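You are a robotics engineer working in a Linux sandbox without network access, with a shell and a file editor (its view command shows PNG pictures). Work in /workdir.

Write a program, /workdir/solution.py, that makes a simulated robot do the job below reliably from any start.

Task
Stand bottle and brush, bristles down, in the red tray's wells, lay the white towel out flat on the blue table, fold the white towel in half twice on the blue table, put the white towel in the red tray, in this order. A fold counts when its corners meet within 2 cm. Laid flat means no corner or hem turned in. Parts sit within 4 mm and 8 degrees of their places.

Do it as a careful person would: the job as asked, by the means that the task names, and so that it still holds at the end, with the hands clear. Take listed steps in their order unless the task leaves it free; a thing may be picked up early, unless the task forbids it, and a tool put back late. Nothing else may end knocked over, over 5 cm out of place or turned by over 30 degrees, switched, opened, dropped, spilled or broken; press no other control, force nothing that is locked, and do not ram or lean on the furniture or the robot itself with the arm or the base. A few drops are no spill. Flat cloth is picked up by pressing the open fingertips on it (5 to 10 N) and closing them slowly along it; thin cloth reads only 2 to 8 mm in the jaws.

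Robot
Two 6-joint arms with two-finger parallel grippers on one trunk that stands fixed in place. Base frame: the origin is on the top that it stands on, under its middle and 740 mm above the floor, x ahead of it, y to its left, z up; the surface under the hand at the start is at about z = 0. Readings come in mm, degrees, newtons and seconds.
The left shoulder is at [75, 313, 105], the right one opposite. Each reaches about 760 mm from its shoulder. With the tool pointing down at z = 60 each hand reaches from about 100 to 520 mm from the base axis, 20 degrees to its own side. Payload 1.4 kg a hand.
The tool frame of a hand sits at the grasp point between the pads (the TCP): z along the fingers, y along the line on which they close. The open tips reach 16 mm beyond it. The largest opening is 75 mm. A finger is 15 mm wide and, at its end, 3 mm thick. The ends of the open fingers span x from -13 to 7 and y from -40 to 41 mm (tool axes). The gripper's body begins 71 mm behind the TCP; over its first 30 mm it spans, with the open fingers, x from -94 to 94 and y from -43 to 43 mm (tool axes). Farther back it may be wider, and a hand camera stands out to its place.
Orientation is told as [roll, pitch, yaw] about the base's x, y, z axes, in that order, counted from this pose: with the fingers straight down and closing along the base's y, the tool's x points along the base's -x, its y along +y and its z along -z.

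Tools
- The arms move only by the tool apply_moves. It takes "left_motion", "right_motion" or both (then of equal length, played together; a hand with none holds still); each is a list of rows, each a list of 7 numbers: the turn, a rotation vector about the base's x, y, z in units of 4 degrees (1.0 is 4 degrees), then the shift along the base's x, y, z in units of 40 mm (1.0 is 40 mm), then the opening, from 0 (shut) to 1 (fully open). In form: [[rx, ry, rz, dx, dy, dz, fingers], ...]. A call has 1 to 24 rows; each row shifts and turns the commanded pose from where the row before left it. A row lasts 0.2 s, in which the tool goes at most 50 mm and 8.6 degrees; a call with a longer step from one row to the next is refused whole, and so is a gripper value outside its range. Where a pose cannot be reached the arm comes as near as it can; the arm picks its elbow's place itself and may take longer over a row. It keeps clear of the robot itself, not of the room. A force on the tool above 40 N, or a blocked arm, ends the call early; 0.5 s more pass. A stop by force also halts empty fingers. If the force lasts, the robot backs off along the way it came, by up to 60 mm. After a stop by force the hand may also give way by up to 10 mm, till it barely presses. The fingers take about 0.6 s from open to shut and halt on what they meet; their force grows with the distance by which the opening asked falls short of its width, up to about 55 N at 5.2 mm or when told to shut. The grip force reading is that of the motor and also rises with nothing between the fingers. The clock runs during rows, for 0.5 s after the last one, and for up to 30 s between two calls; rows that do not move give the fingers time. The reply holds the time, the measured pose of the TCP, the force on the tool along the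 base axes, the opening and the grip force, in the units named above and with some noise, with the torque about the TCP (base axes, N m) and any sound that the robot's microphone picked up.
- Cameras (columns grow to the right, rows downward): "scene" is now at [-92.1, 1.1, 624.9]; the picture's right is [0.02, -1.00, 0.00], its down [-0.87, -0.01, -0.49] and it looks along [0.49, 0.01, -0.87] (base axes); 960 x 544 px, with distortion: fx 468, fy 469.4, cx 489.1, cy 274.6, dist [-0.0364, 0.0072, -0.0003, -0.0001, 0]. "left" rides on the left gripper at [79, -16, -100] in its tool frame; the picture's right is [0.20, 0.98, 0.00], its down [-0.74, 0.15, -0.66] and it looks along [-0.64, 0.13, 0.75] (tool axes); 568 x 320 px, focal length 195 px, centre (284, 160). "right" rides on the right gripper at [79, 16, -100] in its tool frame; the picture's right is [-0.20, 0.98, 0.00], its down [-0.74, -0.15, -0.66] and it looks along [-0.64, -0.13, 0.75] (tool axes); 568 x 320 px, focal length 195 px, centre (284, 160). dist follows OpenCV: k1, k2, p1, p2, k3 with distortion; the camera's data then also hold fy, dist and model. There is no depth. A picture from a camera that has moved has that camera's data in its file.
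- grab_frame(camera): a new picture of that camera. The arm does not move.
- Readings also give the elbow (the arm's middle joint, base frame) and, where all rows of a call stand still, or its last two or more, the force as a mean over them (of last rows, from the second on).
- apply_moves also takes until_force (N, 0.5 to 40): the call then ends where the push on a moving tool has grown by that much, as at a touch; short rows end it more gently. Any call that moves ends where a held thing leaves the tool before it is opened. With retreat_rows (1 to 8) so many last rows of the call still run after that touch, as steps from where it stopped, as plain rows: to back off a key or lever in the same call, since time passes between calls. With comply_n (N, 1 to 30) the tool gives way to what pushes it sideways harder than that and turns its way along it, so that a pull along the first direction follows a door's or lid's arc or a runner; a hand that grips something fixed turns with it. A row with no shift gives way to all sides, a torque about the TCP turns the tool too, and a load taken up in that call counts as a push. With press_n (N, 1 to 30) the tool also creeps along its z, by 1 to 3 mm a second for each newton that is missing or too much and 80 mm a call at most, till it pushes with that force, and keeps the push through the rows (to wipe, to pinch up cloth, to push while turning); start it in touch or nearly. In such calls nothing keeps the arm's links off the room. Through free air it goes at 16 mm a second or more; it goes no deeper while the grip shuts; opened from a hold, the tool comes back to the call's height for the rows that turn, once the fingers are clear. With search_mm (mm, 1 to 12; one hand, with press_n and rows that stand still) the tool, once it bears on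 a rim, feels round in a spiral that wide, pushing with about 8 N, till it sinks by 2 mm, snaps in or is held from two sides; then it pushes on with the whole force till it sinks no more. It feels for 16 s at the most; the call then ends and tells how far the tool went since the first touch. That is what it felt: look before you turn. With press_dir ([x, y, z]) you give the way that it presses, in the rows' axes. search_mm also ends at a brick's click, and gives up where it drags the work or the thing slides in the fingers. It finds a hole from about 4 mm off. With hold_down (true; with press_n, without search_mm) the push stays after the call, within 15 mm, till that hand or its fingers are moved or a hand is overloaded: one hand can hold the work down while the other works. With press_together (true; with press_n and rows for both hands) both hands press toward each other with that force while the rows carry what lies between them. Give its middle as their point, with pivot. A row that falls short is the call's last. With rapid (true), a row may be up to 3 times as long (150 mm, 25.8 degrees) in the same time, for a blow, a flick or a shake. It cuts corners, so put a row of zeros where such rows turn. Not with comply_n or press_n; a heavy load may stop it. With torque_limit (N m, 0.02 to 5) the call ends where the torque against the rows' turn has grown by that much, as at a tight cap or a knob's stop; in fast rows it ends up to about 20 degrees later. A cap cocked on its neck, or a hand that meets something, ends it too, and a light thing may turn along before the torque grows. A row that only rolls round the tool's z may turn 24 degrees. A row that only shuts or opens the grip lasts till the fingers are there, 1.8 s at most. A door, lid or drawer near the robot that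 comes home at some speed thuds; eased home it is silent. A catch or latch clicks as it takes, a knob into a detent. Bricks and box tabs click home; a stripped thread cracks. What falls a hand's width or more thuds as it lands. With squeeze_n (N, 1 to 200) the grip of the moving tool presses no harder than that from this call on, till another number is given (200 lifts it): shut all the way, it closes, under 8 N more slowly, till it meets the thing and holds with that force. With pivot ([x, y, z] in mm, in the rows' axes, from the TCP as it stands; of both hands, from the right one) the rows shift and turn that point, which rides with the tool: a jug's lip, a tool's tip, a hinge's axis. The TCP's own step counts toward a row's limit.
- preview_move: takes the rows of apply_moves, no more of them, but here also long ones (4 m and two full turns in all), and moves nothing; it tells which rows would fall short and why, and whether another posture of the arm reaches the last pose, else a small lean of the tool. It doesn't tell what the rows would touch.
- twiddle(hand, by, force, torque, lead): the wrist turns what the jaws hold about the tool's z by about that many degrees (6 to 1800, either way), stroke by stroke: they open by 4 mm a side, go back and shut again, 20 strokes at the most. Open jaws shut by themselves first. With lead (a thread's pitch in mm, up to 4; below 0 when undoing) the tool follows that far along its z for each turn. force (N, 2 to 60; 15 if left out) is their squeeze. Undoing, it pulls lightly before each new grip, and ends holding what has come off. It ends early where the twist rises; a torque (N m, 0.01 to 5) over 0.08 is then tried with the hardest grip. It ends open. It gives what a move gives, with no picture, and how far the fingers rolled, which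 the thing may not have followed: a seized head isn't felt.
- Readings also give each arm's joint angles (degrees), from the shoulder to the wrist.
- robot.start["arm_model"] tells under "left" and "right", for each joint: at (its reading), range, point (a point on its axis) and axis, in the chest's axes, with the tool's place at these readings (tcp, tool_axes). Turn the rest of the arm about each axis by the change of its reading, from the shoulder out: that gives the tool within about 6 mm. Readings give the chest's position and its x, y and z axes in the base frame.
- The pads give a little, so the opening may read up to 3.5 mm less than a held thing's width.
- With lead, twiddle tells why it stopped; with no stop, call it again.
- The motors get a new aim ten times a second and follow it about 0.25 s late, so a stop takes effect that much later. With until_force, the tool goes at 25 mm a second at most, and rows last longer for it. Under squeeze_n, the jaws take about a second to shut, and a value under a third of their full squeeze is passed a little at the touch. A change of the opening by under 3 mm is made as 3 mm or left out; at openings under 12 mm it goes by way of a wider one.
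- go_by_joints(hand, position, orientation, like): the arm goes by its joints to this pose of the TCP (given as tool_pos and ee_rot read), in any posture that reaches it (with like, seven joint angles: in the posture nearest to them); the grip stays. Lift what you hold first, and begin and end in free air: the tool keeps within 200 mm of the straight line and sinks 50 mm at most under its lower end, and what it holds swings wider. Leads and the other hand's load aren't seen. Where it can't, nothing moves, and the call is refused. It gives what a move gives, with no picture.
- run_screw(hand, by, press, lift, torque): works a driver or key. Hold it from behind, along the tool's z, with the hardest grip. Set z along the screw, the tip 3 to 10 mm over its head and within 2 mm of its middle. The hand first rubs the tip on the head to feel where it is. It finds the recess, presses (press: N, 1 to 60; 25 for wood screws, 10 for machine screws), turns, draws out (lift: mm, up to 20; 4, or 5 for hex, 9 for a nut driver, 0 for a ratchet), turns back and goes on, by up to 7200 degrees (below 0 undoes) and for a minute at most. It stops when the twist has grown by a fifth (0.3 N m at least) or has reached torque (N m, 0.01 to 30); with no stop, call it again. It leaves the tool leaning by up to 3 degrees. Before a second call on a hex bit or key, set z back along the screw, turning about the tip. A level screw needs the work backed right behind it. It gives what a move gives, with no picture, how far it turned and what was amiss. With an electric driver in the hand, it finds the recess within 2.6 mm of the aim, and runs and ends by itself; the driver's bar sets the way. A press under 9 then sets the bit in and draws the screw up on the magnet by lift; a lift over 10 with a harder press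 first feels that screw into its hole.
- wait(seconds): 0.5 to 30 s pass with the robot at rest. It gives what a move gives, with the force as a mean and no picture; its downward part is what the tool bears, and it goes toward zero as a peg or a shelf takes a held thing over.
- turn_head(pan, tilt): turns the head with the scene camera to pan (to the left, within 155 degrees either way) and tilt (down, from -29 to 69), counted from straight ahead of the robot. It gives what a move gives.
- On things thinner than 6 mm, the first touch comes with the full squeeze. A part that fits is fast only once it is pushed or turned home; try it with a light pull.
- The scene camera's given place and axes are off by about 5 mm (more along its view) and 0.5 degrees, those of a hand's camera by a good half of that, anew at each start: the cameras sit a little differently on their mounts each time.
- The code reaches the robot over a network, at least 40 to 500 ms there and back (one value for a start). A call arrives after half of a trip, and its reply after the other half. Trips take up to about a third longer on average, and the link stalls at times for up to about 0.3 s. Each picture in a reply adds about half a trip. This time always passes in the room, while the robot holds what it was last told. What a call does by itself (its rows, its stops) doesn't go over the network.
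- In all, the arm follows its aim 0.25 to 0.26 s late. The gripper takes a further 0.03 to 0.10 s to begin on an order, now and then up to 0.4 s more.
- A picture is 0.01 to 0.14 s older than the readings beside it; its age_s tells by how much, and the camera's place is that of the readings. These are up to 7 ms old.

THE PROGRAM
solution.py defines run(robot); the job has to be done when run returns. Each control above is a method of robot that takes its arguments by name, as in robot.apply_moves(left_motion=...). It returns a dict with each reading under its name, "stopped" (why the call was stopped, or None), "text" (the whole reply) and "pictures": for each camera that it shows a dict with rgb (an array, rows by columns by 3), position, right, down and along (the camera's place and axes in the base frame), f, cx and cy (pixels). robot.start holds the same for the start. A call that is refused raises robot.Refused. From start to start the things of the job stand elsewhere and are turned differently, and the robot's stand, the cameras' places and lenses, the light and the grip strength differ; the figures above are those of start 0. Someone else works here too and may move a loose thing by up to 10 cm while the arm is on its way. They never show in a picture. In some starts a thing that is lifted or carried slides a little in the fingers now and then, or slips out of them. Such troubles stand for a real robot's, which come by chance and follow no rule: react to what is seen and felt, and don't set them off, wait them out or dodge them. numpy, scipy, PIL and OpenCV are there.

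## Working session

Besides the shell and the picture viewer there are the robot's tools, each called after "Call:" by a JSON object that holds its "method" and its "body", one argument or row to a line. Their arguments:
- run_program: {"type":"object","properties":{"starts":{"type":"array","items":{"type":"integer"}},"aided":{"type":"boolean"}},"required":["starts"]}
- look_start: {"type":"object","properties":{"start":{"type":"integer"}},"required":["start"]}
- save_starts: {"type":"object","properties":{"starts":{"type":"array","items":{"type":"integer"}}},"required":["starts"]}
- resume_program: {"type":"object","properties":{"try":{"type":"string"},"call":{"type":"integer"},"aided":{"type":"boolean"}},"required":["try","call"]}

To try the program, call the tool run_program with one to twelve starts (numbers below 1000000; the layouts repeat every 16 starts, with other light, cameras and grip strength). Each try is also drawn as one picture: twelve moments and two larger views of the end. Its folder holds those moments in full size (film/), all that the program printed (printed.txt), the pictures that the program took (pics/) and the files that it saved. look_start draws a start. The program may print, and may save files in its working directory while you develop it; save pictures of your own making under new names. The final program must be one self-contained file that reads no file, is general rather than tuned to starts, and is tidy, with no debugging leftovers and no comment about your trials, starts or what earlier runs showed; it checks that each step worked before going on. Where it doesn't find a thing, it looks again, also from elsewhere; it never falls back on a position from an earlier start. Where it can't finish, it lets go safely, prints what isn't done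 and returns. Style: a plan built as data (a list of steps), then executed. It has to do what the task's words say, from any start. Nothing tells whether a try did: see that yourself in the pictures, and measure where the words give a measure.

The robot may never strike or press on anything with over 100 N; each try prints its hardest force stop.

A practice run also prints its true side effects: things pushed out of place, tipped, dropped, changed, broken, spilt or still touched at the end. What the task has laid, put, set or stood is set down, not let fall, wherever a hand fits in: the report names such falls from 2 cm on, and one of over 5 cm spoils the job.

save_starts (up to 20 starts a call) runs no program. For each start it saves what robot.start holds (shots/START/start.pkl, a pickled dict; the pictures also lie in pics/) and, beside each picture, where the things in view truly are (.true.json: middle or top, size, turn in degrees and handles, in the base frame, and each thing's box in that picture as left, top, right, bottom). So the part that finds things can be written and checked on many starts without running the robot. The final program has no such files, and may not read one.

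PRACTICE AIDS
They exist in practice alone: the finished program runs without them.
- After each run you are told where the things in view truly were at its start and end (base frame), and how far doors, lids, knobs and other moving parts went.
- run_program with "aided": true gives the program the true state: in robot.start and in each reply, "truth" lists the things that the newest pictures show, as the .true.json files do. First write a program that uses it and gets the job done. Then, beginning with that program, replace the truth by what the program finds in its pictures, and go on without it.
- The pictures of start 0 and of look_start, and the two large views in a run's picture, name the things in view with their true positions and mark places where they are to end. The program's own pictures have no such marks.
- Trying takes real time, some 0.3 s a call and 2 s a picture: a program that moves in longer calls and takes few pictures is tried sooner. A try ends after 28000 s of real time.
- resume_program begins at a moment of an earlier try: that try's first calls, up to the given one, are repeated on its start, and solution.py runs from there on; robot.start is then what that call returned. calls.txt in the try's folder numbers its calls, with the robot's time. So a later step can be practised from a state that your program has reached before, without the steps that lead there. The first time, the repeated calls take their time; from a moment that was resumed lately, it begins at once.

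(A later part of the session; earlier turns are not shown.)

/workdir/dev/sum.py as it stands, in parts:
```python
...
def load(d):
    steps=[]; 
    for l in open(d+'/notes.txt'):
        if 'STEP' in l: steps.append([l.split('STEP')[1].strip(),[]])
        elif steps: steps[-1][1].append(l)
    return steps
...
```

Call:
{"method": "run_program", "body": {
  "starts": [207,201,202,205,210,203],
  "aided": true
}}

```text
start 207: the program ran to its end; ended at 413 s after 253 calls; force stops 0; side effects: none; picture: runs/051_start207/film.png
truly, at the start (base frame, mm): green spotter bottle middle [537.0, 229.0, 62.0], turned -44.0 degrees; tamping brush middle [499.0, 307.0, 53.0], turned 177.0 degrees; white towel middle [246.0, -147.0, 9.0], its own corners [[295.0, -226.0, 9.0], [380.0, 56.0, 18.0], [83.0, -69.0, 3.0], [165.0, -348.0, 3.0]], 67% lying open; blue table top [265.0, 110.0, 0.0], turned -90.0 degrees; red tray top [265.0, 268.0, 4.0], turned 90.0 degrees; red tray middle [265.0, 300.0, 18.0], turned 90.0 degrees; red carpet disc middle [291.0, -470.0, 24.0], turned 90.0 degrees; disc stand middle [210.0, -470.0, 9.0], turned 90.0 degrees; green carpet disc middle [183.0, -470.0, 24.0], turned 90.0 degrees; collecting vial middle [300.0, -565.0, 28.0], turned 90.0 degrees; collecting vial middle [248.0, -565.0, 28.0], turned 90.0 degrees; yellow carpet disc middle [129.0, -470.0, 24.0], turned 90.0 degrees; collecting vial middle [196.0, -565.0, 28.0], turned 90.0 degrees; collecting vial middle [144.0, -565.0, 28.0], turned 90.0 degrees
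truly, at the end (base frame, mm): green spotter bottle middle [221.0, 432.0, 66.0], turned -49.0 degrees; tamping brush middle [310.0, 431.0, 57.0], turned -90.0 degrees; white towel middle [268.0, 275.0, 16.0], its own corners [[342.0, 172.0, 13.0], [345.0, 178.0, 7.0], [346.0, 185.0, 27.0], [348.0, 183.0, 18.0]], 27% lying open; blue table top [265.0, 110.0, 0.0], turned -90.0 degrees; red tray top [265.0, 268.0, 4.0], turned 90.0 degrees; leaflet middle [-109.0, -770.0, 133.0], turned 90.0 degrees; white extractor lid middle [65.0, -645.0, 21.0], turned 90.0 degrees; residue extractor middle [222.0, -760.0, 46.0], turned 90.0 degrees; collecting vial middle [144.0, -565.0, 28.0], turned 90.0 degrees; collecting vial middle [196.0, -565.0, 28.0], turned 90.0 degrees; collecting vial middle [248.0, -565.0, 28.0], turned 90.0 degrees; yellow carpet disc middle [129.0, -470.0, 24.0], turned 90.0 degrees; green carpet disc middle [183.0, -470.0, 24.0], turned 90.0 degrees; collecting vial middle [300.0, -565.0, 28.0], turned 90.0 degrees; disc stand middle [210.0, -470.0, 9.0], turned 90.0 degrees; blue carpet disc middle [237.0, -470.0, 24.0], turned 90.0 degrees

start 201: the program ran to its end; ended at 518 s after 301 calls; force stops 0; side effects: none; picture: runs/051_start201/film.png
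truly, at the start (base frame, mm): green spotter bottle middle [423.0, 122.0, 62.0], turned -107.0 degrees; tamping brush middle [537.0, 190.0, 53.0], turned 138.0 degrees; white towel middle [300.0, -242.0, 9.0], its own corners [[330.0, -330.0, 9.0], [477.0, -75.0, 18.0], [160.0, -129.0, 3.0], [175.0, -418.0, 3.0]], 66% lying open; blue table top [265.0, 10.0, 0.0], turned -90.0 degrees; red tray top [265.0, 168.0, 4.0], turned 90.0 degrees; red tray middle [265.0, 200.0, 18.0], turned 90.0 degrees; red carpet disc middle [291.0, -570.0, 24.0], turned 90.0 degrees; blue carpet disc middle [237.0, -570.0, 24.0], turned 90.0 degrees; disc stand middle [210.0, -570.0, 9.0], turned 90.0 degrees; green carpet disc middle [183.0, -570.0, 24.0], turned 90.0 degrees; collecting vial middle [300.0, -665.0, 28.0], turned 90.0 degrees; yellow carpet disc middle [129.0, -570.0, 24.0], turned 90.0 degrees; collecting vial middle [248.0, -665.0, 28.0], turned 90.0 degrees; collecting vial middle [196.0, -665.0, 28.0], turned 90.0 degrees
truly, at the end (base frame, mm): green spotter bottle middle [220.0, 331.0, 66.0], turned -127.0 degrees; tamping brush middle [311.0, 332.0, 57.0], turned 90.0 degrees; white towel middle [257.0, -344.0, 13.0], its own corners [[332.0, -448.0, 9.0], [329.0, -445.0, 3.0], [319.0, -440.0, 23.0], [323.0, -447.0, 14.0]], 27% lying open; blue table top [265.0, 10.0, 0.0], turned -90.0 degrees; red tray top [265.0, 167.0, 4.0], turned 90.0 degrees; white extractor lid middle [65.0, -745.0, 21.0], turned 90.0 degrees; leaflet middle [-109.0, -870.0, 133.0], turned 90.0 degrees; collecting vial middle [144.0, -665.0, 28.0], turned 90.0 degrees; collecting vial middle [196.0, -665.0, 28.0], turned 90.0 degrees; clear press plate middle [75.0, 830.0, 20.0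], turned 90.0 degrees; yellow carpet disc middle [129.0, -570.0, 24.0], turned 90.0 degrees; residue extractor middle [222.0, -860.0, 46.0], turned 90.0 degrees; collecting vial middle [248.0, -665.0, 28.0], turned 90.0 degrees; green carpet disc middle [183.0, -570.0, 24.0], turned 90.0 degrees; plate board middle [165.0, 830.0, 9.0], turned 90.0 degrees; disc stand middle [210.0, -570.0, 9.0], turned 90.0 degrees
put the towel in the tray: the towel is not in the fingers
put the towel in the tray: the towel is not in the fingers
put the towel in the tray: the towel is not in the fingers
Not done: put the towel in the tray

start 202: the program ran to its end; ended at 385 s after 231 calls; force stops 0; side effects: none; picture: runs/051_start202/film.png
truly, at the start (base frame, mm): green spotter bottle middle [436.0, 232.0, 62.0], turned 79.0 degrees; tamping brush middle [416.0, 381.0, 53.0], turned 150.0 degrees; white towel middle [277.0, -216.0, 9.0], its own corners [[331.0, -292.0, 9.0], [397.0, -5.0, 18.0], [109.0, -149.0, 3.0], [209.0, -421.0, 3.0]], 67% lying open; blue table top [265.0, 10.0, 0.0], turned -90.0 degrees; red tray top [265.0, 168.0, 4.0], turned 90.0 degrees; red tray middle [265.0, 200.0, 18.0], turned 90.0 degrees; red carpet disc middle [291.0, -570.0, 24.0], turned 90.0 degrees; blue carpet disc middle [237.0, -570.0, 24.0], turned 90.0 degrees; clear press plate middle [255.0, 830.0, 20.0], turned 90.0 degrees; disc stand middle [210.0, -570.0, 9.0], turned 90.0 degrees; clear press plate middle [165.0, 830.0, 20.0], turned 90.0 degrees; plate board middle [165.0, 830.0, 9.0], turned 90.0 degrees; green carpet disc middle [183.0, -570.0, 24.0], turned 90.0 degrees; collecting vial middle [300.0, -665.0, 28.0], turned 90.0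 degrees; yellow carpet disc middle [129.0, -570.0, 24.0], turned 90.0 degrees; collecting vial middle [248.0, -665.0, 28.0], turned 90.0 degrees
truly, at the end (base frame, mm): green spotter bottle middle [221.0, 332.0, 66.0], turned 45.0 degrees; tamping brush middle [311.0, 331.0, 57.0], turned 90.0 degrees; white towel middle [266.0, 166.0, 16.0], its own corners [[354.0, 78.0, 14.0], [354.0, 86.0, 7.0], [340.0, 70.0, 28.0], [342.0, 66.0, 15.0]], 28% lying open; blue table top [265.0, 10.0, 0.0], turned -90.0 degrees; red tray top [265.0, 168.0, 4.0], turned 90.0 degrees; white extractor lid middle [65.0, -745.0, 21.0], turned 90.0 degrees; collecting vial middle [144.0, -665.0, 28.0], turned 90.0 degrees; leaflet middle [-109.0, -870.0, 133.0], turned 90.0 degrees; collecting vial middle [196.0, -665.0, 28.0], turned 90.0 degrees; yellow carpet disc middle [129.0, -570.0, 24.0], turned 90.0 degrees; residue extractor middle [222.0, -860.0, 46.0], turned 90.0 degrees; collecting vial middle [248.0, -665.0, 28.0], turned 90.0 degrees; green carpet disc middle [183.0, -570.0, 24.0], turned 90.0 degrees; disc stand middle [210.0, -570.0, 9.0], turned 90.0 degrees; blue carpet disc middle [237.0, -570.0, 24.0], turned 90.0 degrees; collecting vial middle [300.0, -665.0, 28.0], turned 90.0 degrees

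start 205: the program ran to its end; ended at 95 s after 85 calls; force stops 0; side effects: kit tray is still touched; picture: runs/051_start205/film.png
truly, at the start (base frame, mm): green spotter bottle middle [494.0, 352.0, 62.0], turned -1.0 degrees; tamping brush middle [427.0, 180.0, 53.0], turned 75.0 degrees; white towel middle [329.0, -194.0, 9.0], its own corners [[340.0, -286.0, 9.0], [536.0, -66.0, 18.0], [214.0, -54.0, 3.0], [171.0, -341.0, 3.0]], 67% lying open; blue table top [265.0, 10.0, 0.0], turned -90.0 degrees; red tray top [265.0, 168.0, 4.0], turned 90.0 degrees; red tray middle [265.0, 200.0, 18.0], turned 90.0 degrees; red carpet disc middle [291.0, -570.0, 24.0], turned 90.0 degrees; blue carpet disc middle [237.0, -570.0, 24.0], turned 90.0 degrees; disc stand middle [210.0, -570.0, 9.0], turned 90.0 degrees; clear press plate middle [255.0, 830.0, 20.0], turned 90.0 degrees; green carpet disc middle [183.0, -570.0, 24.0], turned 90.0 degrees; clear press plate middle [165.0, 830.0, 20.0], turned 90.0 degrees; plate board middle [165.0, 830.0, 9.0], turned 90.0 degrees; collecting vial middle [300.0, -665.0, 28.0], turned 90.0 degrees; yellow carpet disc middle [129.0, -570.0, 24.0], turned 90.0 degrees; clear press plate middle [75.0, 830.0, 20.0], turned 90.0 degrees
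truly, at the end (base frame, mm): green spotter bottle middle [335.0, 343.0, 35.0], turned -108.0 degrees; tamping brush middle [427.0, 180.0, 53.0], turned 75.0 degrees; white towel middle [329.0, -194.0, 9.0], its own corners [[340.0, -286.0, 9.0], [536.0, -66.0, 18.0], [214.0, -54.0, 3.0], [171.0, -341.0, 3.0]], 67% lying open; blue table top [265.0, 10.0, 0.0], turned -90.0 degrees; red tray top [228.0, 159.0, 4.0], turned 100.0 degrees; white extractor lid middle [65.0, -745.0, 21.0], turned 90.0 degrees; leaflet middle [-109.0, -870.0, 133.0], turned 90.0 degrees; clear press plate middle [75.0, 830.0, 20.0], turned 90.0 degrees; collecting vial middle [196.0, -665.0, 28.0], turned 90.0 degrees; residue extractor middle [222.0, -860.0, 46.0], turned 90.0 degrees; plate board middle [165.0, 830.0, 9.0], turned 90.0 degrees; collecting vial middle [248.0, -665.0, 28.0], turned 90.0 degrees; green carpet disc middle [183.0, -570.0, 24.0], turned 90.0 degrees; disc stand middle [210.0, -570.0, 9.0], turned 90.0 degrees; blue carpet disc middle [237.0, -570.0, 24.0], turned 90.0 degrees; collecting vial middle [300.0, -665.0, 28.0], turned 90.0 degrees
stand the bottle in its well: the bottle has slipped in the fingers
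stand the bottle in its well: the bottle is not to be seen
stand the bottle in its well: the bottle is not to be seen
stand the bottle in its well: the bottle is not to be seen
stand the bottle in its well: the bottle is not to be seen
stand the bottle in its well: the bottle is not to be seen
stand the bottle in its well: the bottle is not to be seen
stand the bottle in its well: the bottle is not to be seen
Not done: stand the bottle in its well; stand the brush in its well; lay the towel out flat; fold the towel in half; draw the folded towel in line with the tray; fold the towel in half again; put the towel in the tray

start 210: the program ran to its end; ended at 99 s after 89 calls; force stops 0; side effects: kit tray is still touched; picture: runs/051_start210/film.png
truly, at the start (base frame, mm): green spotter bottle middle [456.0, 115.0, 62.0], turned 118.0 degrees; tamping brush middle [476.0, 297.0, 53.0], turned 25.0 degrees; white towel middle [354.0, -200.0, 9.0], its own corners [[397.0, -282.0, 9.0], [503.0, -8.0, 18.0], [198.0, -110.0, 3.0], [258.0, -394.0, 3.0]], 67% lying open; blue table top [265.0, 10.0, 0.0], turned -90.0 degrees; red tray top [265.0, 168.0, 4.0], turned 90.0 degrees; red tray middle [265.0, 200.0, 18.0], turned 90.0 degrees; red carpet disc middle [291.0, -570.0, 24.0], turned 90.0 degrees; blue carpet disc middle [237.0, -570.0, 24.0], turned 90.0 degrees; disc stand middle [210.0, -570.0, 9.0], turned 90.0 degrees; green carpet disc middle [183.0, -570.0, 24.0], turned 90.0 degrees; collecting vial middle [300.0, -665.0, 28.0], turned 90.0 degrees; yellow carpet disc middle [129.0, -570.0, 24.0], turned 90.0 degrees; collecting vial middle [248.0, -665.0, 28.0], turned 90.0 degrees; collecting vial middle [196.0, -665.0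, 28.0], turned 90.0 degrees
truly, at the end (base frame, mm): green spotter bottle middle [492.0, 603.0, 19.0], turned 88.0 degrees; tamping brush middle [476.0, 297.0, 53.0], turned 25.0 degrees; white towel middle [354.0, -200.0, 9.0], its own corners [[397.0, -282.0, 9.0], [503.0, -8.0, 18.0], [198.0, -110.0, 3.0], [258.0, -394.0, 3.0]], 67% lying open; blue table top [265.0, 10.0, 0.0], turned -90.0 degrees; red tray top [209.0, 178.0, 4.0], turned 95.0 degrees; white extractor lid middle [65.0, -745.0, 21.0], turned 90.0 degrees; leaflet middle [-109.0, -870.0, 133.0], turned 90.0 degrees; collecting vial middle [196.0, -665.0, 28.0], turned 90.0 degrees; clear press plate middle [75.0, 830.0, 20.0], turned 90.0 degrees; residue extractor middle [222.0, -860.0, 46.0], turned 90.0 degrees; collecting vial middle [248.0, -665.0, 28.0], turned 90.0 degrees; green carpet disc middle [183.0, -570.0, 24.0], turned 90.0 degrees; plate board middle [165.0, 830.0, 9.0], turned 90.0 degrees; disc stand middle [210.0, -570.0, 9.0], turned 90.0 degrees; blue carpet disc middle [237.0, -570.0, 24.0], turned 90.0 degrees; collecting vial middle [300.0, -665.0, 28.0], turned 90.0 degrees
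stand the bottle in its well: the bottle has slipped in the fingers
stand the bottle in its well: the bottle is not to be seen
stand the bottle in its well: the bottle is not to be seen
stand the bottle in its well: the bottle is not to be seen
stand the bottle in its well: the bottle is not to be seen
stand the bottle in its well: the bottle is not to be seen
stand the bottle in its well: the bottle is not to be seen
stand the bottle in its well: the bottle is not to be seen
Not done: stand the bottle in its well; stand the brush in its well; lay the towel out flat; fold the towel in half; draw the folded towel in line with the tray; fold the towel in half again; put the towel in the tray

start 203: the program ran to its end; ended at 450 s after 294 calls; force stops 0; side effects: none; picture: runs/051_start203/film.png
truly, at the start (base frame, mm): green spotter bottle middle [423.0, 241.0, 62.0], turned -60.0 degrees; tamping brush middle [512.0, 304.0, 53.0], turned 76.0 degrees; white towel middle [294.0, -281.0, 9.0], its own corners [[349.0, -356.0, 9.0], [411.0, -68.0, 18.0], [125.0, -217.0, 3.0], [230.0, -487.0, 3.0]], 67% lying open; blue table top [265.0, -40.0, 0.0], turned -90.0 degrees; red tray top [265.0, 118.0, 4.0], turned 90.0 degrees; red tray middle [265.0, 150.0, 18.0], turned 90.0 degrees; red carpet disc middle [291.0, -620.0, 24.0], turned 90.0 degrees; blue carpet disc middle [237.0, -620.0, 24.0], turned 90.0 degrees; disc stand middle [210.0, -620.0, 9.0], turned 90.0 degrees; green carpet disc middle [183.0, -620.0, 24.0], turned 90.0 degrees; yellow carpet disc middle [129.0, -620.0, 24.0], turned 90.0 degrees; collecting vial middle [300.0, -715.0, 28.0], turned 90.0 degrees
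truly, at the end (base frame, mm): green spotter bottle middle [221.0, 281.0, 66.0], turned -18.0 degrees; tamping brush middle [310.0, 282.0, 57.0], turned 88.0 degrees; white towel middle [257.0, 123.0, 17.0], its own corners [[342.0, 37.0, 7.0], [338.0, 40.0, 12.0], [339.0, 27.0, 15.0], [343.0, 31.0, 21.0]], 26% lying open; blue table top [265.0, -40.0, 0.0], turned -90.0 degrees; red tray top [265.0, 118.0, 4.0], turned 90.0 degrees; white extractor lid middle [65.0, -795.0, 21.0], turned 90.0 degrees; collecting vial middle [144.0, -715.0, 28.0], turned 90.0 degrees; clear press plate middle [75.0, 780.0, 20.0], turned 90.0 degrees; leaflet middle [-109.0, -920.0, 133.0], turned 90.0 degrees; yellow carpet disc middle [129.0, -620.0, 24.0], turned 90.0 degrees; collecting vial middle [196.0, -715.0, 28.0], turned 90.0 degrees; plate board middle [165.0, 780.0, 9.0], turned 90.0 degrees; green carpet disc middle [183.0, -620.0, 24.0], turned 90.0 degrees; collecting vial middle [248.0, -715.0, 28.0], turned 90.0 degrees; clear press plate middle [255.0, 780.0, 20.0], turned 90.0 degrees; residue extractor middle [222.0, -910.0, 46.0], turned 90.0 degrees
stand the bottle in its well: the bottle was stopped on its way
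```

```bash
cd /workdir && for s in 205 210 203; do echo == $s; awk '$1<48' runs/051_start$s/trace.txt | tail -n +8 | cut -c1-230 | tail -12; grep CUT runs/051_start$s/notes.txt | cut -c1-250; done; echo; grep -h "sunk\|in well" runs/050_start203/printed.txt | head
```

```text
== 205
  17.0 L [500.3, 354.8, 65.3] [4.6, -21.0, 6.4] o49.1 rows 1   [494.0, 352.0, 62.0] yaw -1.0 tilt 0 tray [265.0, 200.0]
  18.8 L [500.4, 354.9, 65.3] [4.5, -21.0, 6.5] o36.3 rows 4 {'squeeze_n': 200}  [494.0, 354.0, 62.0] yaw -1.0 tilt 0 tray [265.0, 200.0]
  20.0 L [500.4, 354.9, 65.3] [4.5, -21.0, 6.5] o36.3 rows 3   [494.0, 354.0, 62.0] yaw -1.0 tilt 0 tray [265.0, 200.0]
  23.8 L [261.0, 328.7, 127.3] [-6.5, -29.0, 49.8] o21.1 rows 14   [286.0, 341.0, 84.0] yaw 42.0 tilt 37 tray [222.0, 191.0]
  24.8 L [260.7, 328.5, 126.9] [-6.6, -29.0, 49.9] o21.1 rows 2   [286.0, 341.0, 83.0] yaw 42.0 tilt 38 tray [222.0, 191.0]
  28.1 L [277.1, 333.0, 75.1] [-9.4, -32.9, 52.0] o21.1 rows 7 {'until_force': 12}  [310.0, 359.0, 47.0] yaw 26.0 tilt 66 tray [222.0, 191.0]
  29.8 L [240.3, 324.2, 47.3] [-2.6, -24.8, 48.0] o49.9 rows 2 {'squeeze_n': 200}  [335.0, 343.0, 35.0] yaw -108.0 tilt 74 tray [222.0, 191.0]
  31.2 L [207.0, 327.3, 101.4] [4.7, -19.6, 45.1] o50.3 rows 4   [335.0, 343.0, 35.0] yaw -108.0 tilt 73 tray [222.0, 191.0]
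  34.8 L [49.8, 647.5, 193.1] [0.4, -13.5, 91.8] o50.3 rows 15   [335.0, 343.0, 35.0] yaw -108.0 tilt 74
== 210
  17.8 L [455.9, 121.2, 59.1] [-1.3, -19.3, -26.2] o75.1 rows 1   [456.0, 115.0, 62.0] yaw 118.0 tilt 0 tray [265.0, 200.0]
  18.6 L [455.9, 121.2, 59.1] [-1.3, -19.3, -26.2] o75.1 rows 1   [456.0, 115.0, 62.0] yaw 118.0 tilt 0 tray [265.0, 200.0]
  19.7 L [455.8, 120.9, 59.2] [-1.3, -19.3, -26.2] o48.9 rows 1   [456.0, 115.0, 62.0] yaw 118.0 tilt 0 tray [265.0, 200.0]
  21.5 L [455.8, 121.1, 59.3] [-1.3, -19.3, -26.2] o36.7 rows 4 {'squeeze_n': 200}  [456.0, 115.0, 62.0] yaw 118.0 tilt 0 tray [265.0, 200.0]
  22.7 L [455.8, 121.1, 59.3] [-1.3, -19.3, -26.2] o36.7 rows 3   [456.0, 115.0, 62.0] yaw 118.0 tilt 0 tray [265.0, 200.0]
  27.0 L [274.0, 324.6, 130.4] [11.4, -27.0, -54.8] o21.3 rows 16   [292.0, 327.0, 94.0] yaw 99.0 tilt 26 tray [207.0, 210.0]
  28.0 L [274.0, 324.8, 130.4] [11.4, -27.0, -54.8] o21.3 rows 2   [292.0, 327.0, 94.0] yaw 99.0 tilt 26 tray [207.0, 210.0]
  31.1 L [289.5, 328.8, 97.8] [17.1, -28.8, -58.1] o21.3 rows 8 {'until_force': 12}  [307.0, 332.0, 62.0] yaw 98.0 tilt 30 tray [207.0, 210.0]
  32.3 L [285.3, 327.8, 95.1] [15.6, -28.3, -57.2] o50.5 rows 2 {'squeeze_n': 200}  [391.0, 455.0, 19.0] yaw 52.0 tilt 90 tray [207.0, 210.0]
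  33.8 L [283.2, 327.7, 161.6] [15.0, -28.1, -56.8] o50.5 rows 4   [486.0, 595.0, 19.0] yaw -124.0 tilt 90 tray [207.0, 210.0]
  40.4 L [47.9, 646.7, 192.8] [0.3, -12.6, 91.7] o50.5 rows 27   [492.0, 603.0, 19.0] yaw 88.0 tilt 90
  31.1 CUT L [289.5, 328.8, 97.8] [17.1, -28.8, -58.1] F[-1.8, -0.5, 1.1] o21.3 g51.8 stopped in row 7 (left hand): the force on the tool changed 
== 203
  28.9 L [412.9, 242.0, 114.6] [1.5, -21.1, -6.7] o49.8 rows 2 {'squeeze_n': 200}  [404.0, 246.0, 62.0] yaw -52.0 tilt 0 tray [265.0, 150.0]
  30.2 L [414.0, 241.5, 183.7] [1.5, -20.4, -6.8] o49.8 rows 4   [404.0, 246.0, 62.0] yaw -52.0 tilt 0 tray [265.0, 150.0]
  34.2 L [48.0, 650.4, 186.4] [0.2, -12.0, 92.2] o49.8 rows 17   [404.0, 246.0, 62.0] yaw -52.0 tilt 0
  39.6 L [383.9, 248.7, 147.2] [-0.6, -20.2, -8.3] o74.9 rows 17   [404.0, 246.0, 62.0] yaw -52.0 tilt 0 tray [265.0, 150.0]
  41.6 L [409.4, 245.6, 75.7] [0.6, -21.4, -8.9] o74.9 rows 5   [404.0, 246.0, 62.0] yaw -52.0 tilt 0 tray [265.0, 150.0]
  42.4 L [409.4, 245.5, 68.2] [0.6, -21.2, -8.9] o74.9 rows 1   [404.0, 246.0, 62.0] yaw -52.0 tilt 0 tray [265.0, 150.0]
  43.4 L [408.8, 243.3, 67.6] [2.0, -21.1, -9.7] o74.9 rows 1   [404.0, 246.0, 62.0] yaw -52.0 tilt 0 tray [265.0, 150.0]
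  44.2 L [407.2, 242.5, 66.4] [2.0, -20.9, -9.8] o74.9 rows 1   [404.0, 246.0, 62.0] yaw -52.0 tilt 0 tray [265.0, 150.0]
  45.0 L [407.0, 242.5, 66.5] [2.0, -20.9, -9.8] o74.9 rows 1   [404.0, 246.0, 62.0] yaw -52.0 tilt 0 tray [265.0, 150.0]
  45.8 L [404.6, 243.4, 66.2] [2.0, -20.2, -9.7] o74.9 rows 1   [404.0, 246.0, 62.0] yaw -52.0 tilt 0 tray [265.0, 150.0]
  46.6 L [405.9, 242.9, 69.1] [2.0, -20.3, -9.7] o74.9 rows 1   [404.0, 246.0, 62.0] yaw -52.0 tilt 0 tray [265.0, 150.0]
  47.8 L [406.1, 243.1, 69.3] [1.9, -20.3, -9.7] o48.6 rows 1   [404.0, 246.0, 62.0] yaw -52.0 tilt 0 tray [265.0, 150.0]
  24.2 CUT L [415.0, 240.8, 117.1] [1.5, -20.0, -6.8] F[0.2, 0.6, -1.2] o20.9 g60.3 stopped in row 4 (left hand): the held thing left the tool; 
  27.0 CUT L [412.7, 242.0, 114.2] [1.4, -21.1, -6.7] F[-3.3, 0.5, -1.7] o20.9 g60.1 stopped in row 4 (left hand): the force on the tool changed 
```

```bash
cd /workdir && awk '/STEP stow/{p=1} p' runs/051_start201/notes.txt | cut -c1-220; tail -42 runs/051_start201/trace.txt | head -16| cut -c1-250
```

```text
 387.7 STEP stow_towel
 387.7 look 045 scene  [[332, -437, 9], [329, -434, 3], [318, -430, 23], [323, -436, 14]] top 37.0 open 0.27
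 399.1 look 046 scene  [[332, -437, 9], [329, -434, 3], [318, -430, 23], [323, -436, 14]] top 37.0 open 0.27
 399.1 still there 0.0
 411.9 under L [270.5, -238.5, 34.9] [-63.7, 0.2, -1.0] F[-2.0, 4.4, 1.6] o53.5 g0.1 
 417.8 crease L [269.7, -238.2, 40.4] [-62.5, 1.0, -0.8] F[-1.3, 2.3, -3.2] o0.0 g43.0 
 417.8 trouble L [269.7, -238.2, 40.4] [-62.5, 1.0, -0.8] F[-1.3, 2.3, -3.2] o0.0 g43.0 R [30.3, -759.4, 193.9] [-0.3, -25.8, -93.2] F[-0.4, -1.5, 0.6] o22.0 g0.1 
 422.1 CHECK put the towel in the tray
 430.7 look 047 scene  [[331, -440, 9], [329, -437, 3], [319, -432, 23], [322, -439, 14]] top 35.0 open 0.26
 430.7 in tray [ -75.8 -661.4    5. ] [  86.3 -430.6    5. ]
 430.7 STEP stow_towel
 430.7 look 048 scene  [[331, -440, 9], [329, -437, 3], [319, -432, 23], [322, -439, 14]] top 35.0 open 0.26
 441.6 look 049 scene  [[331, -440, 9], [329, -437, 3], [319, -432, 23], [322, -439, 14]] top 35.0 open 0.26
 441.6 still there 0.0
 453.6 under L [267.3, -244.9, 31.9] [-63.4, -0.8, 0.1] F[-1.4, 3.0, 1.7] o53.9 g0.0 
 459.5 crease L [265.8, -242.9, 30.7] [-61.9, 0.3, 0.3] F[0.9, 0.2, -1.4] o0.0 g42.6 
 459.5 trouble L [265.8, -242.9, 30.7] [-61.9, 0.3, 0.3] F[0.9, 0.2, -1.4] o0.0 g42.6 R [29.7, -759.3, 193.0] [-0.3, -25.7, -93.3] F[-0.1, 0.0, 0.5] o22.0 g0.1 
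 463.9 CHECK put the towel in the tray
 472.4 look 050 scene  [[332, -448, 9], [329, -445, 3], [319, -440, 23], [323, -447, 14]] top 35.0 open 0.26
 472.4 in tray [ -75.9 -661.4    5. ] [  84.3 -436.7    5. ]
 472.4 STEP stow_towel
 472.4 look 051 scene  [[332, -448, 9], [329, -445, 3], [319, -440, 23], [323, -447, 14]] top 35.0 open 0.26
 486.5 look 052 scene  [[332, -448, 9], [329, -445, 3], [319, -440, 23], [323, -447, 14]] top 35.0 open 0.26
 486.5 still there 0.0
 498.5 under L [269.1, -256.5, 41.6] [-63.1, -0.6, 0.3] F[-1.4, 4.4, 0.1] o53.9 g0.1 
 504.1 crease L [268.3, -255.9, 45.4] [-61.8, 0.1, 0.5] F[0.4, 0.6, -2.1] o0.0 g42.0 
 504.1 trouble L [268.3, -255.9, 45.4] [-61.8, 0.1, 0.5] F[0.4, 0.6, -2.1] o0.0 g42.0 R [29.5, -759.3, 192.6] [-0.3, -25.6, -93.4] F[0.4, -0.2, 0.7] o22.0 g0.1 
 508.5 CHECK put the towel in the tray
 517.1 look 053 scene  [[332, -448, 9], [329, -445, 3], [319, -440, 23], [323, -447, 14]] top 35.0 open 0.27
 517.1 in tray [ -75.9 -661.4    5. ] [  86.3 -437.5    5. ]
 517.1 STEP end
 417.8 L [269.7, -238.2, 40.4] [-62.5, 1.0, -0.8] o0.0 rows 1   [[331, -440, 9], [329, -437, 3], [319, -432, 23], [322, -439, 14]] top 35.0
 419.0 L [269.6, -238.1, 40.2] [-62.4, 1.1, -0.8] o0.0 rows 2   [[331, -440, 9], [329, -437, 3], [319, -432, 23], [322, -439, 14]] top 35.0
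 420.6 L [269.5, -238.6, 41.4] [-62.5, 1.0, -0.8] o50.0 rows 2 {'squeeze_n': 200}  [[331, -440, 9], [329, -437, 3], [319, -432, 23], [322, -439, 14]] top 35.0
 422.1 L [269.9, -239.2, 110.5] [-62.7, 0.9, -0.9] o50.0 rows 4   [[331, -440, 9], [329, -437, 3], [319, -432, 23], [322, -439, 14]] top 35.0
 430.7 L [47.9, 645.7, 196.0] [-0.7, -12.7, 91.7] o50.0 rows 34   [[331, -440, 9], [329, -437, 3], [319, -432, 23], [322, -439, 14]] top 35.0
 440.6 L [264.8, -208.5, 66.4] [-62.8, -0.6, 0.2] o53.9 rows 35   [[331, -440, 9], [329, -437, 3], [319, -432, 23], [322, -439, 14]] top 35.0
 441.6 L [266.1, -210.2, 56.2] [-62.8, -0.6, 0.3] o53.9 rows 1   [[331, -440, 9], [329, -437, 3], [319, -432, 23], [322, -439, 14]] top 35.0
 443.8 L [266.0, -211.2, 37.8] [-63.0, -0.7, 0.2] o53.9 rows 4 {'until_force': 12}  [[331, -440, 9], [329, -437, 3], [319, -432, 23], [322, -439, 14]] top 35.0
 446.0 L [266.7, -212.1, 24.4] [-63.9, -1.0, 0.0] o53.9 rows 7 {'press_n': 4, 'press_dir': [0, 0, -1]}  [[331, -440, 9], [329, -437, 3], [319, -432, 23], [322, -439, 14]] top 35.0
 447.0 L [267.0, -212.0, 24.7] [-63.9, -1.1, 0.0] o53.9 rows 1   [[331, -440, 9], [329, -437, 3], [319, -432, 23], [322, -439, 14]] top 35.0
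 448.0 L [266.7, -211.1, 25.2] [-63.4, -0.7, 0.1] o53.9 rows 1   [[331, -440, 9], [329, -437, 3], [319, -432, 23], [322, -439, 14]] top 35.0
 449.0 L [264.5, -207.8, 26.2] [-62.1, 0.2, 0.1] o53.9 rows 1   [[331, -440, 9], [329, -437, 3], [319, -432, 23], [322, -439, 14]] top 35.0
 450.4 L [266.6, -229.3, 39.6] [-63.2, -0.8, 0.1] o53.9 rows 3   [[331, -440, 9], [329, -437, 3], [319, -432, 23], [322, -439, 14]] top 35.0
 452.1 L [267.1, -230.5, 31.5] [-63.3, -0.8, 0.1] o53.9 rows 4 {'press_n': 2, 'press_dir': [0, 0, -1]}  [[331, -440, 9], [329, -437, 3], [319, -432, 23], [322, -439, 14]] top 35.0
 453.6 L [267.3, -244.9, 31.9] [-63.4, -0.8, 0.1] o53.9 rows 4   [[332, -446, 9], [329, -442, 3], [319, -438, 23], [323, -445, 14]] top 35.0
 457.5 L [266.7, -245.3, 21.5] [-62.8, -0.3, 0.3] o0.0 rows 12   [[332, -448, 9], [329, -445, 3], [319, -440, 23], [323, -447, 14]] top 35.0
```

```bash
cd /workdir && cat > /tmp/t.py <<'E'
import glob,pickle,numpy as np
from scipy.spatial.transform import Rotation as R
np.set_printoptions(suppress=True,precision=1)
res={'bottle':[],'brush':[]}
for d in sorted(glob.glob('runs/0[3-5]*_start*')):
    try: L=pickle.load(open(d+'/log.pkl','rb'))
    except Exception: continue
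    for a,b in zip(L,L[1:]):
        if a[1]=='left' and b[1]=='left' and a[4] and b[4]:
            for name,w in (('bottle',36.7),('brush',19.6)):
                if abs(a[3]['left_opening']-w)<2 and np.hypot(*(np.array(a[3]['left_tool_pos'])-b[3]['left_tool_pos'])[:2])>80:
                    g=lambda e:[x for x in e[4] if name in x['name']]
                    if g(a) and g(b) and g(a)[0]['centre'][2]<66 and np.hypot(*(np.array(a[3]['left_tool_pos'])-g(a)[0]['centre'])[:2])<25:
                        s=(g(b)[0]['centre'][2]-b[3]['left_tool_pos'][2])-(g(a)[0]['centre'][2]-a[3]['left_tool_pos'][2])
                        res[name].append((round(s,1),d[5:],g(b)[0].get('tilt'),b[3]['left_opening'],a[3]['left_finger_force']))
for n,r in res.items():
    print(n,len(r),np.percentile([x[0] for x in r],[5,25,50,75,95]),np.percentile([x[4] for x in r],[5,50,95])); print(sorted(r)[:14]); print(sorted(r,key=lambda x:-x[2])[:6])
E
python3 /tmp/t.py; for f in runs/0{3,4}*_start*/notes.txt; do awk -v f=$f '/STEP flatten/{exit} /CUT.*left the tool/{print f,$0}' $f; done | sed 's/F\[[^]]*\]//; s/(left hand).*//; s/runs.//; s/.notes.txt//' | cut -c1-150
```

```text
bottle 110 [-2.9 -0.9  0.2  0.9  1.9] [29.8 31.8 53.9]
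[(-6.2, '031_start25', 5, 36.5, 32.5), (-4.4, '031_start24', 1, 36.7, 29.8), (-4.2, '036_start63', 2, 36.7, 30.7), (-4.2, '048_start116', 1, 36.6, 31.5), (-3.8, '032_start39', 2, 36.7, 30.8), (-3.1, '030_start15', 0, 36.5, 28.5), (-2.6, '031_start21', 4, 36.5, 31.7), (-2.6, '036_start50', 4, 36.8, 30.2), (-2.2, '048_start114', 3, 36.8, 29.1), (-2.0, '031_start18', 3, 37.0, 30.0), (-2.0, '049_start82', 3, 36.8, 50.9), (-1.9, '044_start82', 3, 36.8, 31.4), (-1.8, '030_start2', 3, 36.7, 31.0), (-1.8, '043_start66', 4, 37.1, 31.5)]
[(0.3, '030_start3', 5, 36.6, 31.6), (0.4, '031_start19', 5, 36.9, 31.9), (-6.2, '031_start25', 5, 36.5, 32.5), (2.3, '032_start35', 5, 36.8, 32.0), (1.0, '032_start41', 5, 36.6, 30.8), (1.6, '036_start51', 5, 36.8, 31.5)]
brush 112 [-1.3 -0.2  0.4  1.   2.2] [30.2 32.2 54.3]
[(-1.8, '030_start2', 3, 19.1, 30.8), (-1.7, '036_start63', 2, 19.6, 30.3), (-1.7, '049_start63', 3, 19.6, 52.3), (-1.6, '049_start34', 4, 18.6, 48.1), (-1.3, '030_start15', 3, 19.5, 31.0), (-1.3, '031_start19', 3, 18.2, 33.6), (-1.3, '031_start31', 3, 19.4, 30.2), (-1.1, '032_start35', 3, 18.4, 32.0), (-1.1, '043_start66', 4, 19.7, 30.3), (-1.0, '043_start72', 2, 18.7, 32.2), (-1.0, '047_start127', 2, 18.5, 30.7), (-0.8, '030_start3', 2, 18.7, 33.9), (-0.8, '031_start18', 3, 18.5, 29.3), (-0.8, '032_start47', 1, 19.4, 31.1)]
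[(0.9, '031_start25', 6, 19.8, 31.8), (0.7, '049_start113', 6, 19.2, 58.1), (1.8, '030_start9', 5, 18.7, 33.3), (1.0, '032_start41', 5, 19.6, 32.7), (2.7, '036_start49', 5, 18.7, 34.0), (1.2, '036_start57', 5, 19.0, 32.5)]
032_start34   30.6 CUT L [227.5, 326.1, 108.8] [-0.7, -19.9, -43.9]  o9.5 g0.0 stopped in row 15 
036_start63   23.4 CUT L [502.2, 213.0, 110.0] [1.0, -19.4, -10.1]  o0.0 g12.7 stopped in row 4 
037_start55   25.6 CUT L [451.3, -1.2, 118.4] [1.4, -21.8, -36.2]  o21.4 g31.9 stopped in row 4 
037_start55   62.3 CUT L [421.4, 25.6, 113.4] [1.1, -19.6, -41.5]  o7.8 g0.0 stopped in row 5 
041_start57  492.3 CUT L [303.9, 236.4, 30.6] [-2.1, -1.0, 0.0]  o12.7 g0.0 stopped in row 5 
044_start82   33.6 CUT L [452.4, 124.3, 108.3] [-1.7, -19.8, -26.2]  o20.8 g28.4 stopped in row 4 
044_start86   30.1 CUT L [222.3, 334.0, 111.6] [3.7, -19.7, -44.5]  o0.0 g0.1 stopped in row 14 
047_start96   27.1 CUT L [444.3, 392.4, 107.9] [2.0, -19.9, 16.7]  o0.0 g0.1 stopped in row 5 
048_start118   20.8 CUT L [405.1, 179.9, 107.2] [2.7, -19.7, -27.1]  o0.4 g0.1 stopped in row 5 
048_start118   47.8 CUT L [214.2, 322.9, 107.8] [3.3, -20.2, -48.2]  o12.9 g0.0 stopped in row 14 
048_start118   85.0 CUT L [259.1, 286.5, 123.2] [3.4, -10.4, -23.5]  o0.0 g5.3 stopped in row 6 
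048_start118  113.4 CUT L [273.7, 278.9, 122.1] [3.2, -9.5, -13.4]  o21.1 g31.2 stopped in row 4 
048_start121   82.4 CUT L [312.3, 331.4, 124.5] [1.5, -21.1, -59.0]  o0.0 g24.6 stopped in row 14 
048_start123   26.1 CUT L [336.0, 256.6, 123.2] [1.6, -20.2, 6.3]  o0.0 g32.6 stopped in row 7 
048_start123   57.8 CUT L [368.7, 253.7, 119.4] [2.1, -20.1, -3.2]  o0.0 g27.6 stopped in row 5 
048_start126   39.4 CUT L [218.0, 388.5, 111.9] [-5.5, -20.6, 66.0]  o2.6 g0.0 stopped in row 12 
```

```bash
cd /workdir && for s in 207 202 203 201; do t=$(grep "STEP stow" runs/051_start$s/notes.txt | head -1 | awk '{print $1}'); echo == $s; awk -v t=$t '$1>t' runs/051_start$s/trace.txt | head -14 | sed 's/, .press_dir.*\]}/}/' | cut -c1-190; done; grep -h " under " runs/04[6-9]*/notes.txt | awk '{print $6}' | tr -d ']' | sort -n | tr '\n' ' '
```

```text
== 207
 371.6 L [261.7, -96.1, 61.6] [-63.6, -0.1, 0.5] o53.4 rows 30   [[323, -339, 9], [324, -334, 3], [319, -330, 23], [329, -330, 14]] top 36.0
 372.5 L [260.6, -97.4, 54.7] [-63.5, 0.0, 0.3] o53.4 rows 1   [[323, -339, 9], [324, -334, 3], [319, -330, 23], [329, -330, 14]] top 36.0
 374.3 L [261.6, -98.6, 36.2] [-63.6, -0.1, 0.3] o53.4 rows 4 {'until_force': 12}  [[323, -339, 9], [324, -334, 3], [319, -330, 23], [329, -330, 14]] top 36.0
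 376.4 L [261.9, -100.0, 35.2] [-64.9, -0.6, -0.2] o53.4 rows 7 {'press_n': 4}  [[323, -339, 9], [324, -334, 3], [319, -330, 23], [329, -330, 14]] top 36.0
 377.3 L [261.9, -100.1, 35.6] [-64.9, -0.6, -0.2] o53.4 rows 1   [[323, -339, 9], [324, -334, 3], [319, -330, 23], [329, -330, 14]] top 36.0
 378.2 L [261.1, -98.0, 36.0] [-64.0, 0.0, 0.1] o53.4 rows 1   [[323, -339, 9], [324, -334, 3], [319, -330, 23], [329, -330, 14]] top 36.0
 379.1 L [258.6, -95.2, 38.7] [-63.0, 0.9, 0.2] o53.4 rows 1   [[323, -339, 9], [324, -334, 3], [319, -330, 23], [329, -330, 14]] top 36.0
 380.4 L [259.1, -117.5, 46.3] [-63.7, -0.3, 0.2] o53.4 rows 3   [[323, -339, 9], [324, -334, 3], [319, -330, 23], [329, -330, 14]] top 36.0
 381.9 L [259.3, -118.1, 36.4] [-63.3, 0.0, 0.2] o53.4 rows 4 {'press_n': 2}  [[323, -339, 9], [324, -334, 3], [319, -330, 23], [329, -330, 14]] top 36.0
 383.4 L [258.7, -131.4, 37.3] [-63.5, -0.2, 0.2] o53.4 rows 4   [[323, -339, 9], [324, -334, 3], [319, -330, 23], [329, -330, 14]] top 36.0
 391.6 L [260.1, -134.3, 31.6] [-63.4, 0.0, 0.4] o8.6 rows 12   [[324, -338, 9], [324, -334, 3], [320, -329, 23], [329, -330, 14]] top 36.0
 392.5 L [258.5, -131.7, 30.9] [-62.4, 0.8, 0.3] o8.6 rows 1   [[324, -337, 9], [324, -333, 3], [322, -327, 23], [329, -329, 14]] top 37.0
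 393.4 L [259.4, -131.6, 44.6] [-62.3, 0.9, 0.4] o8.6 rows 1   [[325, -335, 9], [325, -330, 3], [323, -324, 23], [330, -326, 14]] top 42.0
 400.6 L [265.7, 223.3, 139.4] [-30.2, -0.3, -0.2] o8.2 rows 29   [[339, 62, 8], [339, 67, 3], [338, 69, 21], [344, 69, 13]] top 137.0 tray [265.0, 300.0]
== 202
 348.3 L [280.3, -204.7, 59.8] [-63.4, -0.1, -6.2] o54.0 rows 35   [[333, -431, 15], [332, -428, 3], [315, -438, 23], [315, -447, 7]] top 34.0
 349.2 L [279.7, -206.0, 55.8] [-63.4, -0.1, -6.3] o54.0 rows 1   [[333, -431, 15], [332, -428, 3], [315, -438, 23], [315, -447, 7]] top 34.0
 351.1 L [280.0, -206.5, 39.2] [-63.4, 0.0, -6.1] o54.0 rows 4 {'until_force': 12}  [[333, -431, 15], [332, -428, 3], [315, -438, 23], [315, -447, 7]] top 34.0
 353.1 L [280.4, -208.2, 35.6] [-64.5, -0.5, -6.5] o54.0 rows 7 {'press_n': 4}  [[333, -431, 15], [332, -428, 3], [315, -438, 23], [315, -447, 7]] top 34.0
 354.0 L [280.8, -207.9, 35.7] [-64.6, -0.5, -6.4] o54.0 rows 1   [[333, -431, 15], [332, -428, 3], [315, -438, 23], [315, -447, 7]] top 34.0
 354.9 L [280.4, -208.1, 36.1] [-64.5, -0.4, -6.4] o54.0 rows 1   [[333, -431, 15], [332, -428, 3], [315, -438, 23], [315, -447, 7]] top 34.0
 355.8 L [278.9, -205.4, 36.7] [-63.2, 0.6, -6.2] o54.0 rows 1   [[333, -431, 15], [332, -428, 3], [315, -438, 23], [315, -447, 7]] top 34.0
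 357.1 L [277.8, -226.0, 47.3] [-63.6, -0.2, -6.2] o54.0 rows 3   [[333, -431, 15], [332, -428, 3], [315, -438, 23], [315, -447, 7]] top 34.0
 358.6 L [277.0, -225.7, 36.4] [-63.0, 0.4, -6.1] o54.0 rows 4 {'press_n': 2}  [[333, -431, 15], [332, -428, 3], [315, -438, 23], [315, -447, 7]] top 34.0
 360.1 L [276.3, -240.2, 38.5] [-63.5, -0.1, -6.1] o54.0 rows 4   [[333, -431, 15], [332, -428, 3], [315, -438, 23], [315, -447, 7]] top 35.0
 363.5 L [276.8, -242.5, 32.9] [-63.7, -0.3, -6.2] o7.4 rows 12   [[333, -431, 15], [332, -428, 3], [315, -438, 23], [315, -447, 7]] top 37.0
 364.4 L [276.1, -241.1, 31.7] [-63.1, 0.2, -6.2] o7.4 rows 1   [[333, -431, 15], [332, -428, 3], [315, -438, 23], [315, -447, 8]] top 36.0
 365.3 L [274.8, -240.5, 39.6] [-62.9, 0.3, -6.2] o7.4 rows 1   [[334, -430, 15], [332, -427, 3], [316, -437, 23], [316, -446, 8]] top 41.0
 372.5 L [267.7, 112.9, 145.6] [-30.5, -0.6, 0.0] o7.0 rows 29   [[356, -17, 8], [352, -12, 3], [340, -29, 19], [341, -33, 4]] top 152.0 tray [265.0, 200.0]
== 203
 415.6 L [283.0, -273.2, 64.9] [-63.7, 0.0, 0.3] o54.3 rows 37   [[330, -489, 3], [329, -483, 9], [323, -498, 10], [326, -496, 17]] top 41.0
 416.4 L [279.9, -272.7, 57.8] [-63.8, -0.1, 0.2] o54.3 rows 1   [[330, -489, 3], [329, -483, 9], [323, -498, 10], [326, -496, 17]] top 41.0
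 418.1 L [280.3, -274.4, 48.4] [-65.4, -0.6, -0.1] o54.3 rows 4 {'until_force': 12}  [[330, -489, 3], [329, -483, 9], [323, -498, 10], [326, -496, 17]] top 41.0
 420.1 L [281.0, -275.4, 48.3] [-66.3, -0.9, -0.4] o54.0 rows 7 {'press_n': 4}  [[330, -489, 3], [329, -483, 9], [323, -498, 10], [326, -496, 17]] top 41.0
 420.8 L [281.1, -275.5, 49.2] [-66.3, -0.8, -0.3] o54.3 rows 1   [[330, -489, 3], [329, -483, 9], [323, -498, 10], [326, -496, 17]] top 41.0
 421.6 L [281.1, -275.4, 49.5] [-66.3, -0.8, -0.3] o54.0 rows 1   [[330, -489, 3], [329, -483, 9], [323, -498, 10], [326, -496, 17]] top 41.0
 422.8 L [285.1, -290.7, 49.8] [-64.9, -0.5, 0.7] o54.3 rows 3   [[330, -489, 3], [329, -483, 9], [323, -498, 10], [326, -496, 17]] top 41.0
 424.3 L [285.2, -291.4, 49.6] [-65.0, -0.5, 0.7] o54.3 rows 4 {'press_n': 2}  [[330, -489, 3], [329, -483, 9], [323, -498, 10], [326, -496, 17]] top 41.0
 425.7 L [286.9, -306.4, 50.1] [-65.1, -0.6, 0.9] o54.3 rows 4   [[330, -489, 3], [329, -483, 9], [323, -498, 10], [326, -496, 17]] top 41.0
 429.2 L [280.4, -309.1, 37.7] [-64.3, 0.1, 0.3] o8.7 rows 12   [[330, -489, 3], [329, -483, 9], [323, -498, 10], [330, -493, 17]] top 40.0
 430.0 L [280.7, -308.8, 38.7] [-64.1, 0.2, 0.4] o8.7 rows 1   [[330, -489, 3], [329, -483, 9], [323, -498, 10], [330, -492, 17]] top 40.0
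 430.8 L [279.4, -307.2, 40.5] [-63.3, 0.7, 0.3] o8.7 rows 1   [[330, -489, 3], [329, -483, 9], [324, -498, 10], [332, -491, 17]] top 40.0
 431.6 L [278.5, -305.7, 45.7] [-62.5, 1.2, 0.3] o8.7 rows 1   [[331, -488, 3], [330, -481, 9], [325, -496, 11], [333, -489, 17]] top 41.0
 438.8 L [277.8, 63.4, 149.1] [-31.2, -1.1, -0.3] o8.4 rows 30   [[336, -62, 3], [334, -58, 9], [331, -72, 4], [338, -67, 14]] top 154.0 tray [265.0, 151.0]
== 201
 398.1 L [272.9, -211.1, 63.1] [-63.8, 0.1, -1.0] o53.5 rows 35   [[332, -437, 9], [329, -434, 3], [318, -430, 23], [323, -436, 14]] top 37.0
 399.1 L [269.2, -207.3, 55.1] [-63.8, 0.1, -1.1] o53.5 rows 1   [[332, -437, 9], [329, -434, 3], [318, -430, 23], [323, -436, 14]] top 37.0
 401.1 L [269.2, -207.0, 36.6] [-63.9, 0.0, -1.0] o53.5 rows 4 {'until_force': 12}  [[332, -437, 9], [329, -434, 3], [318, -430, 23], [323, -436, 14]] top 37.0
 403.3 L [269.3, -208.6, 24.3] [-65.1, -0.5, -1.4] o53.5 rows 7 {'press_n': 4}  [[332, -437, 9], [329, -434, 3], [318, -430, 23], [323, -436, 14]] top 37.0
 404.3 L [269.2, -208.6, 24.7] [-65.1, -0.5, -1.4] o53.5 rows 1   [[332, -437, 9], [329, -434, 3], [318, -430, 23], [323, -436, 14]] top 37.0
 405.4 L [268.7, -207.0, 24.9] [-64.3, -0.1, -1.2] o53.5 rows 1   [[332, -437, 9], [329, -434, 3], [318, -430, 23], [323, -436, 14]] top 37.0
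 406.4 L [267.3, -204.5, 25.0] [-63.2, 0.7, -1.1] o53.5 rows 1   [[332, -437, 9], [329, -434, 3], [318, -430, 23], [323, -436, 14]] top 37.0
 407.4 L [265.9, -203.4, 30.2] [-62.7, 1.1, -1.1] o53.5 rows 1   [[332, -437, 9], [329, -434, 3], [318, -430, 23], [323, -436, 14]] top 37.0
 408.7 L [269.5, -224.1, 45.1] [-63.9, -0.1, -1.0] o53.5 rows 3   [[332, -437, 9], [329, -434, 3], [318, -430, 23], [323, -436, 14]] top 37.0
 410.3 L [269.1, -223.9, 33.9] [-63.3, 0.4, -1.0] o53.5 rows 4 {'press_n': 2}  [[332, -437, 9], [329, -434, 3], [320, -429, 23], [323, -436, 14]] top 38.0
 411.9 L [270.5, -238.5, 34.9] [-63.7, 0.2, -1.0] o53.5 rows 4   [[331, -440, 9], [329, -437, 3], [319, -432, 23], [322, -439, 14]] top 35.0
 415.6 L [270.7, -240.5, 29.8] [-63.6, 0.3, -0.8] o0.0 rows 12   [[331, -440, 9], [329, -437, 3], [319, -432, 23], [322, -439, 14]] top 42.0
 416.8 L [270.0, -238.8, 27.1] [-62.8, 0.8, -0.8] o0.0 rows 1   [[331, -440, 9], [329, -437, 3], [319, -432, 23], [322, -439, 14]] top 39.0
 417.8 L [269.7, -238.2, 40.4] [-62.5, 1.0, -0.8] o0.0 rows 1   [[331, -440, 9], [329, -437, 3], [319, -432, 23], [322, -439, 14]] top 35.0
29.1 33.1 33.2 33.2 35.8 36.9 37.3 37.7 40.2 40.3 40.5 41.2 41.7 42.5 43.1 43.6 44.4 45.3 46.3 46.4 46.7 46.8 47.2 48.6 49.7 52.4 53.4 56.9 57.4 
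```

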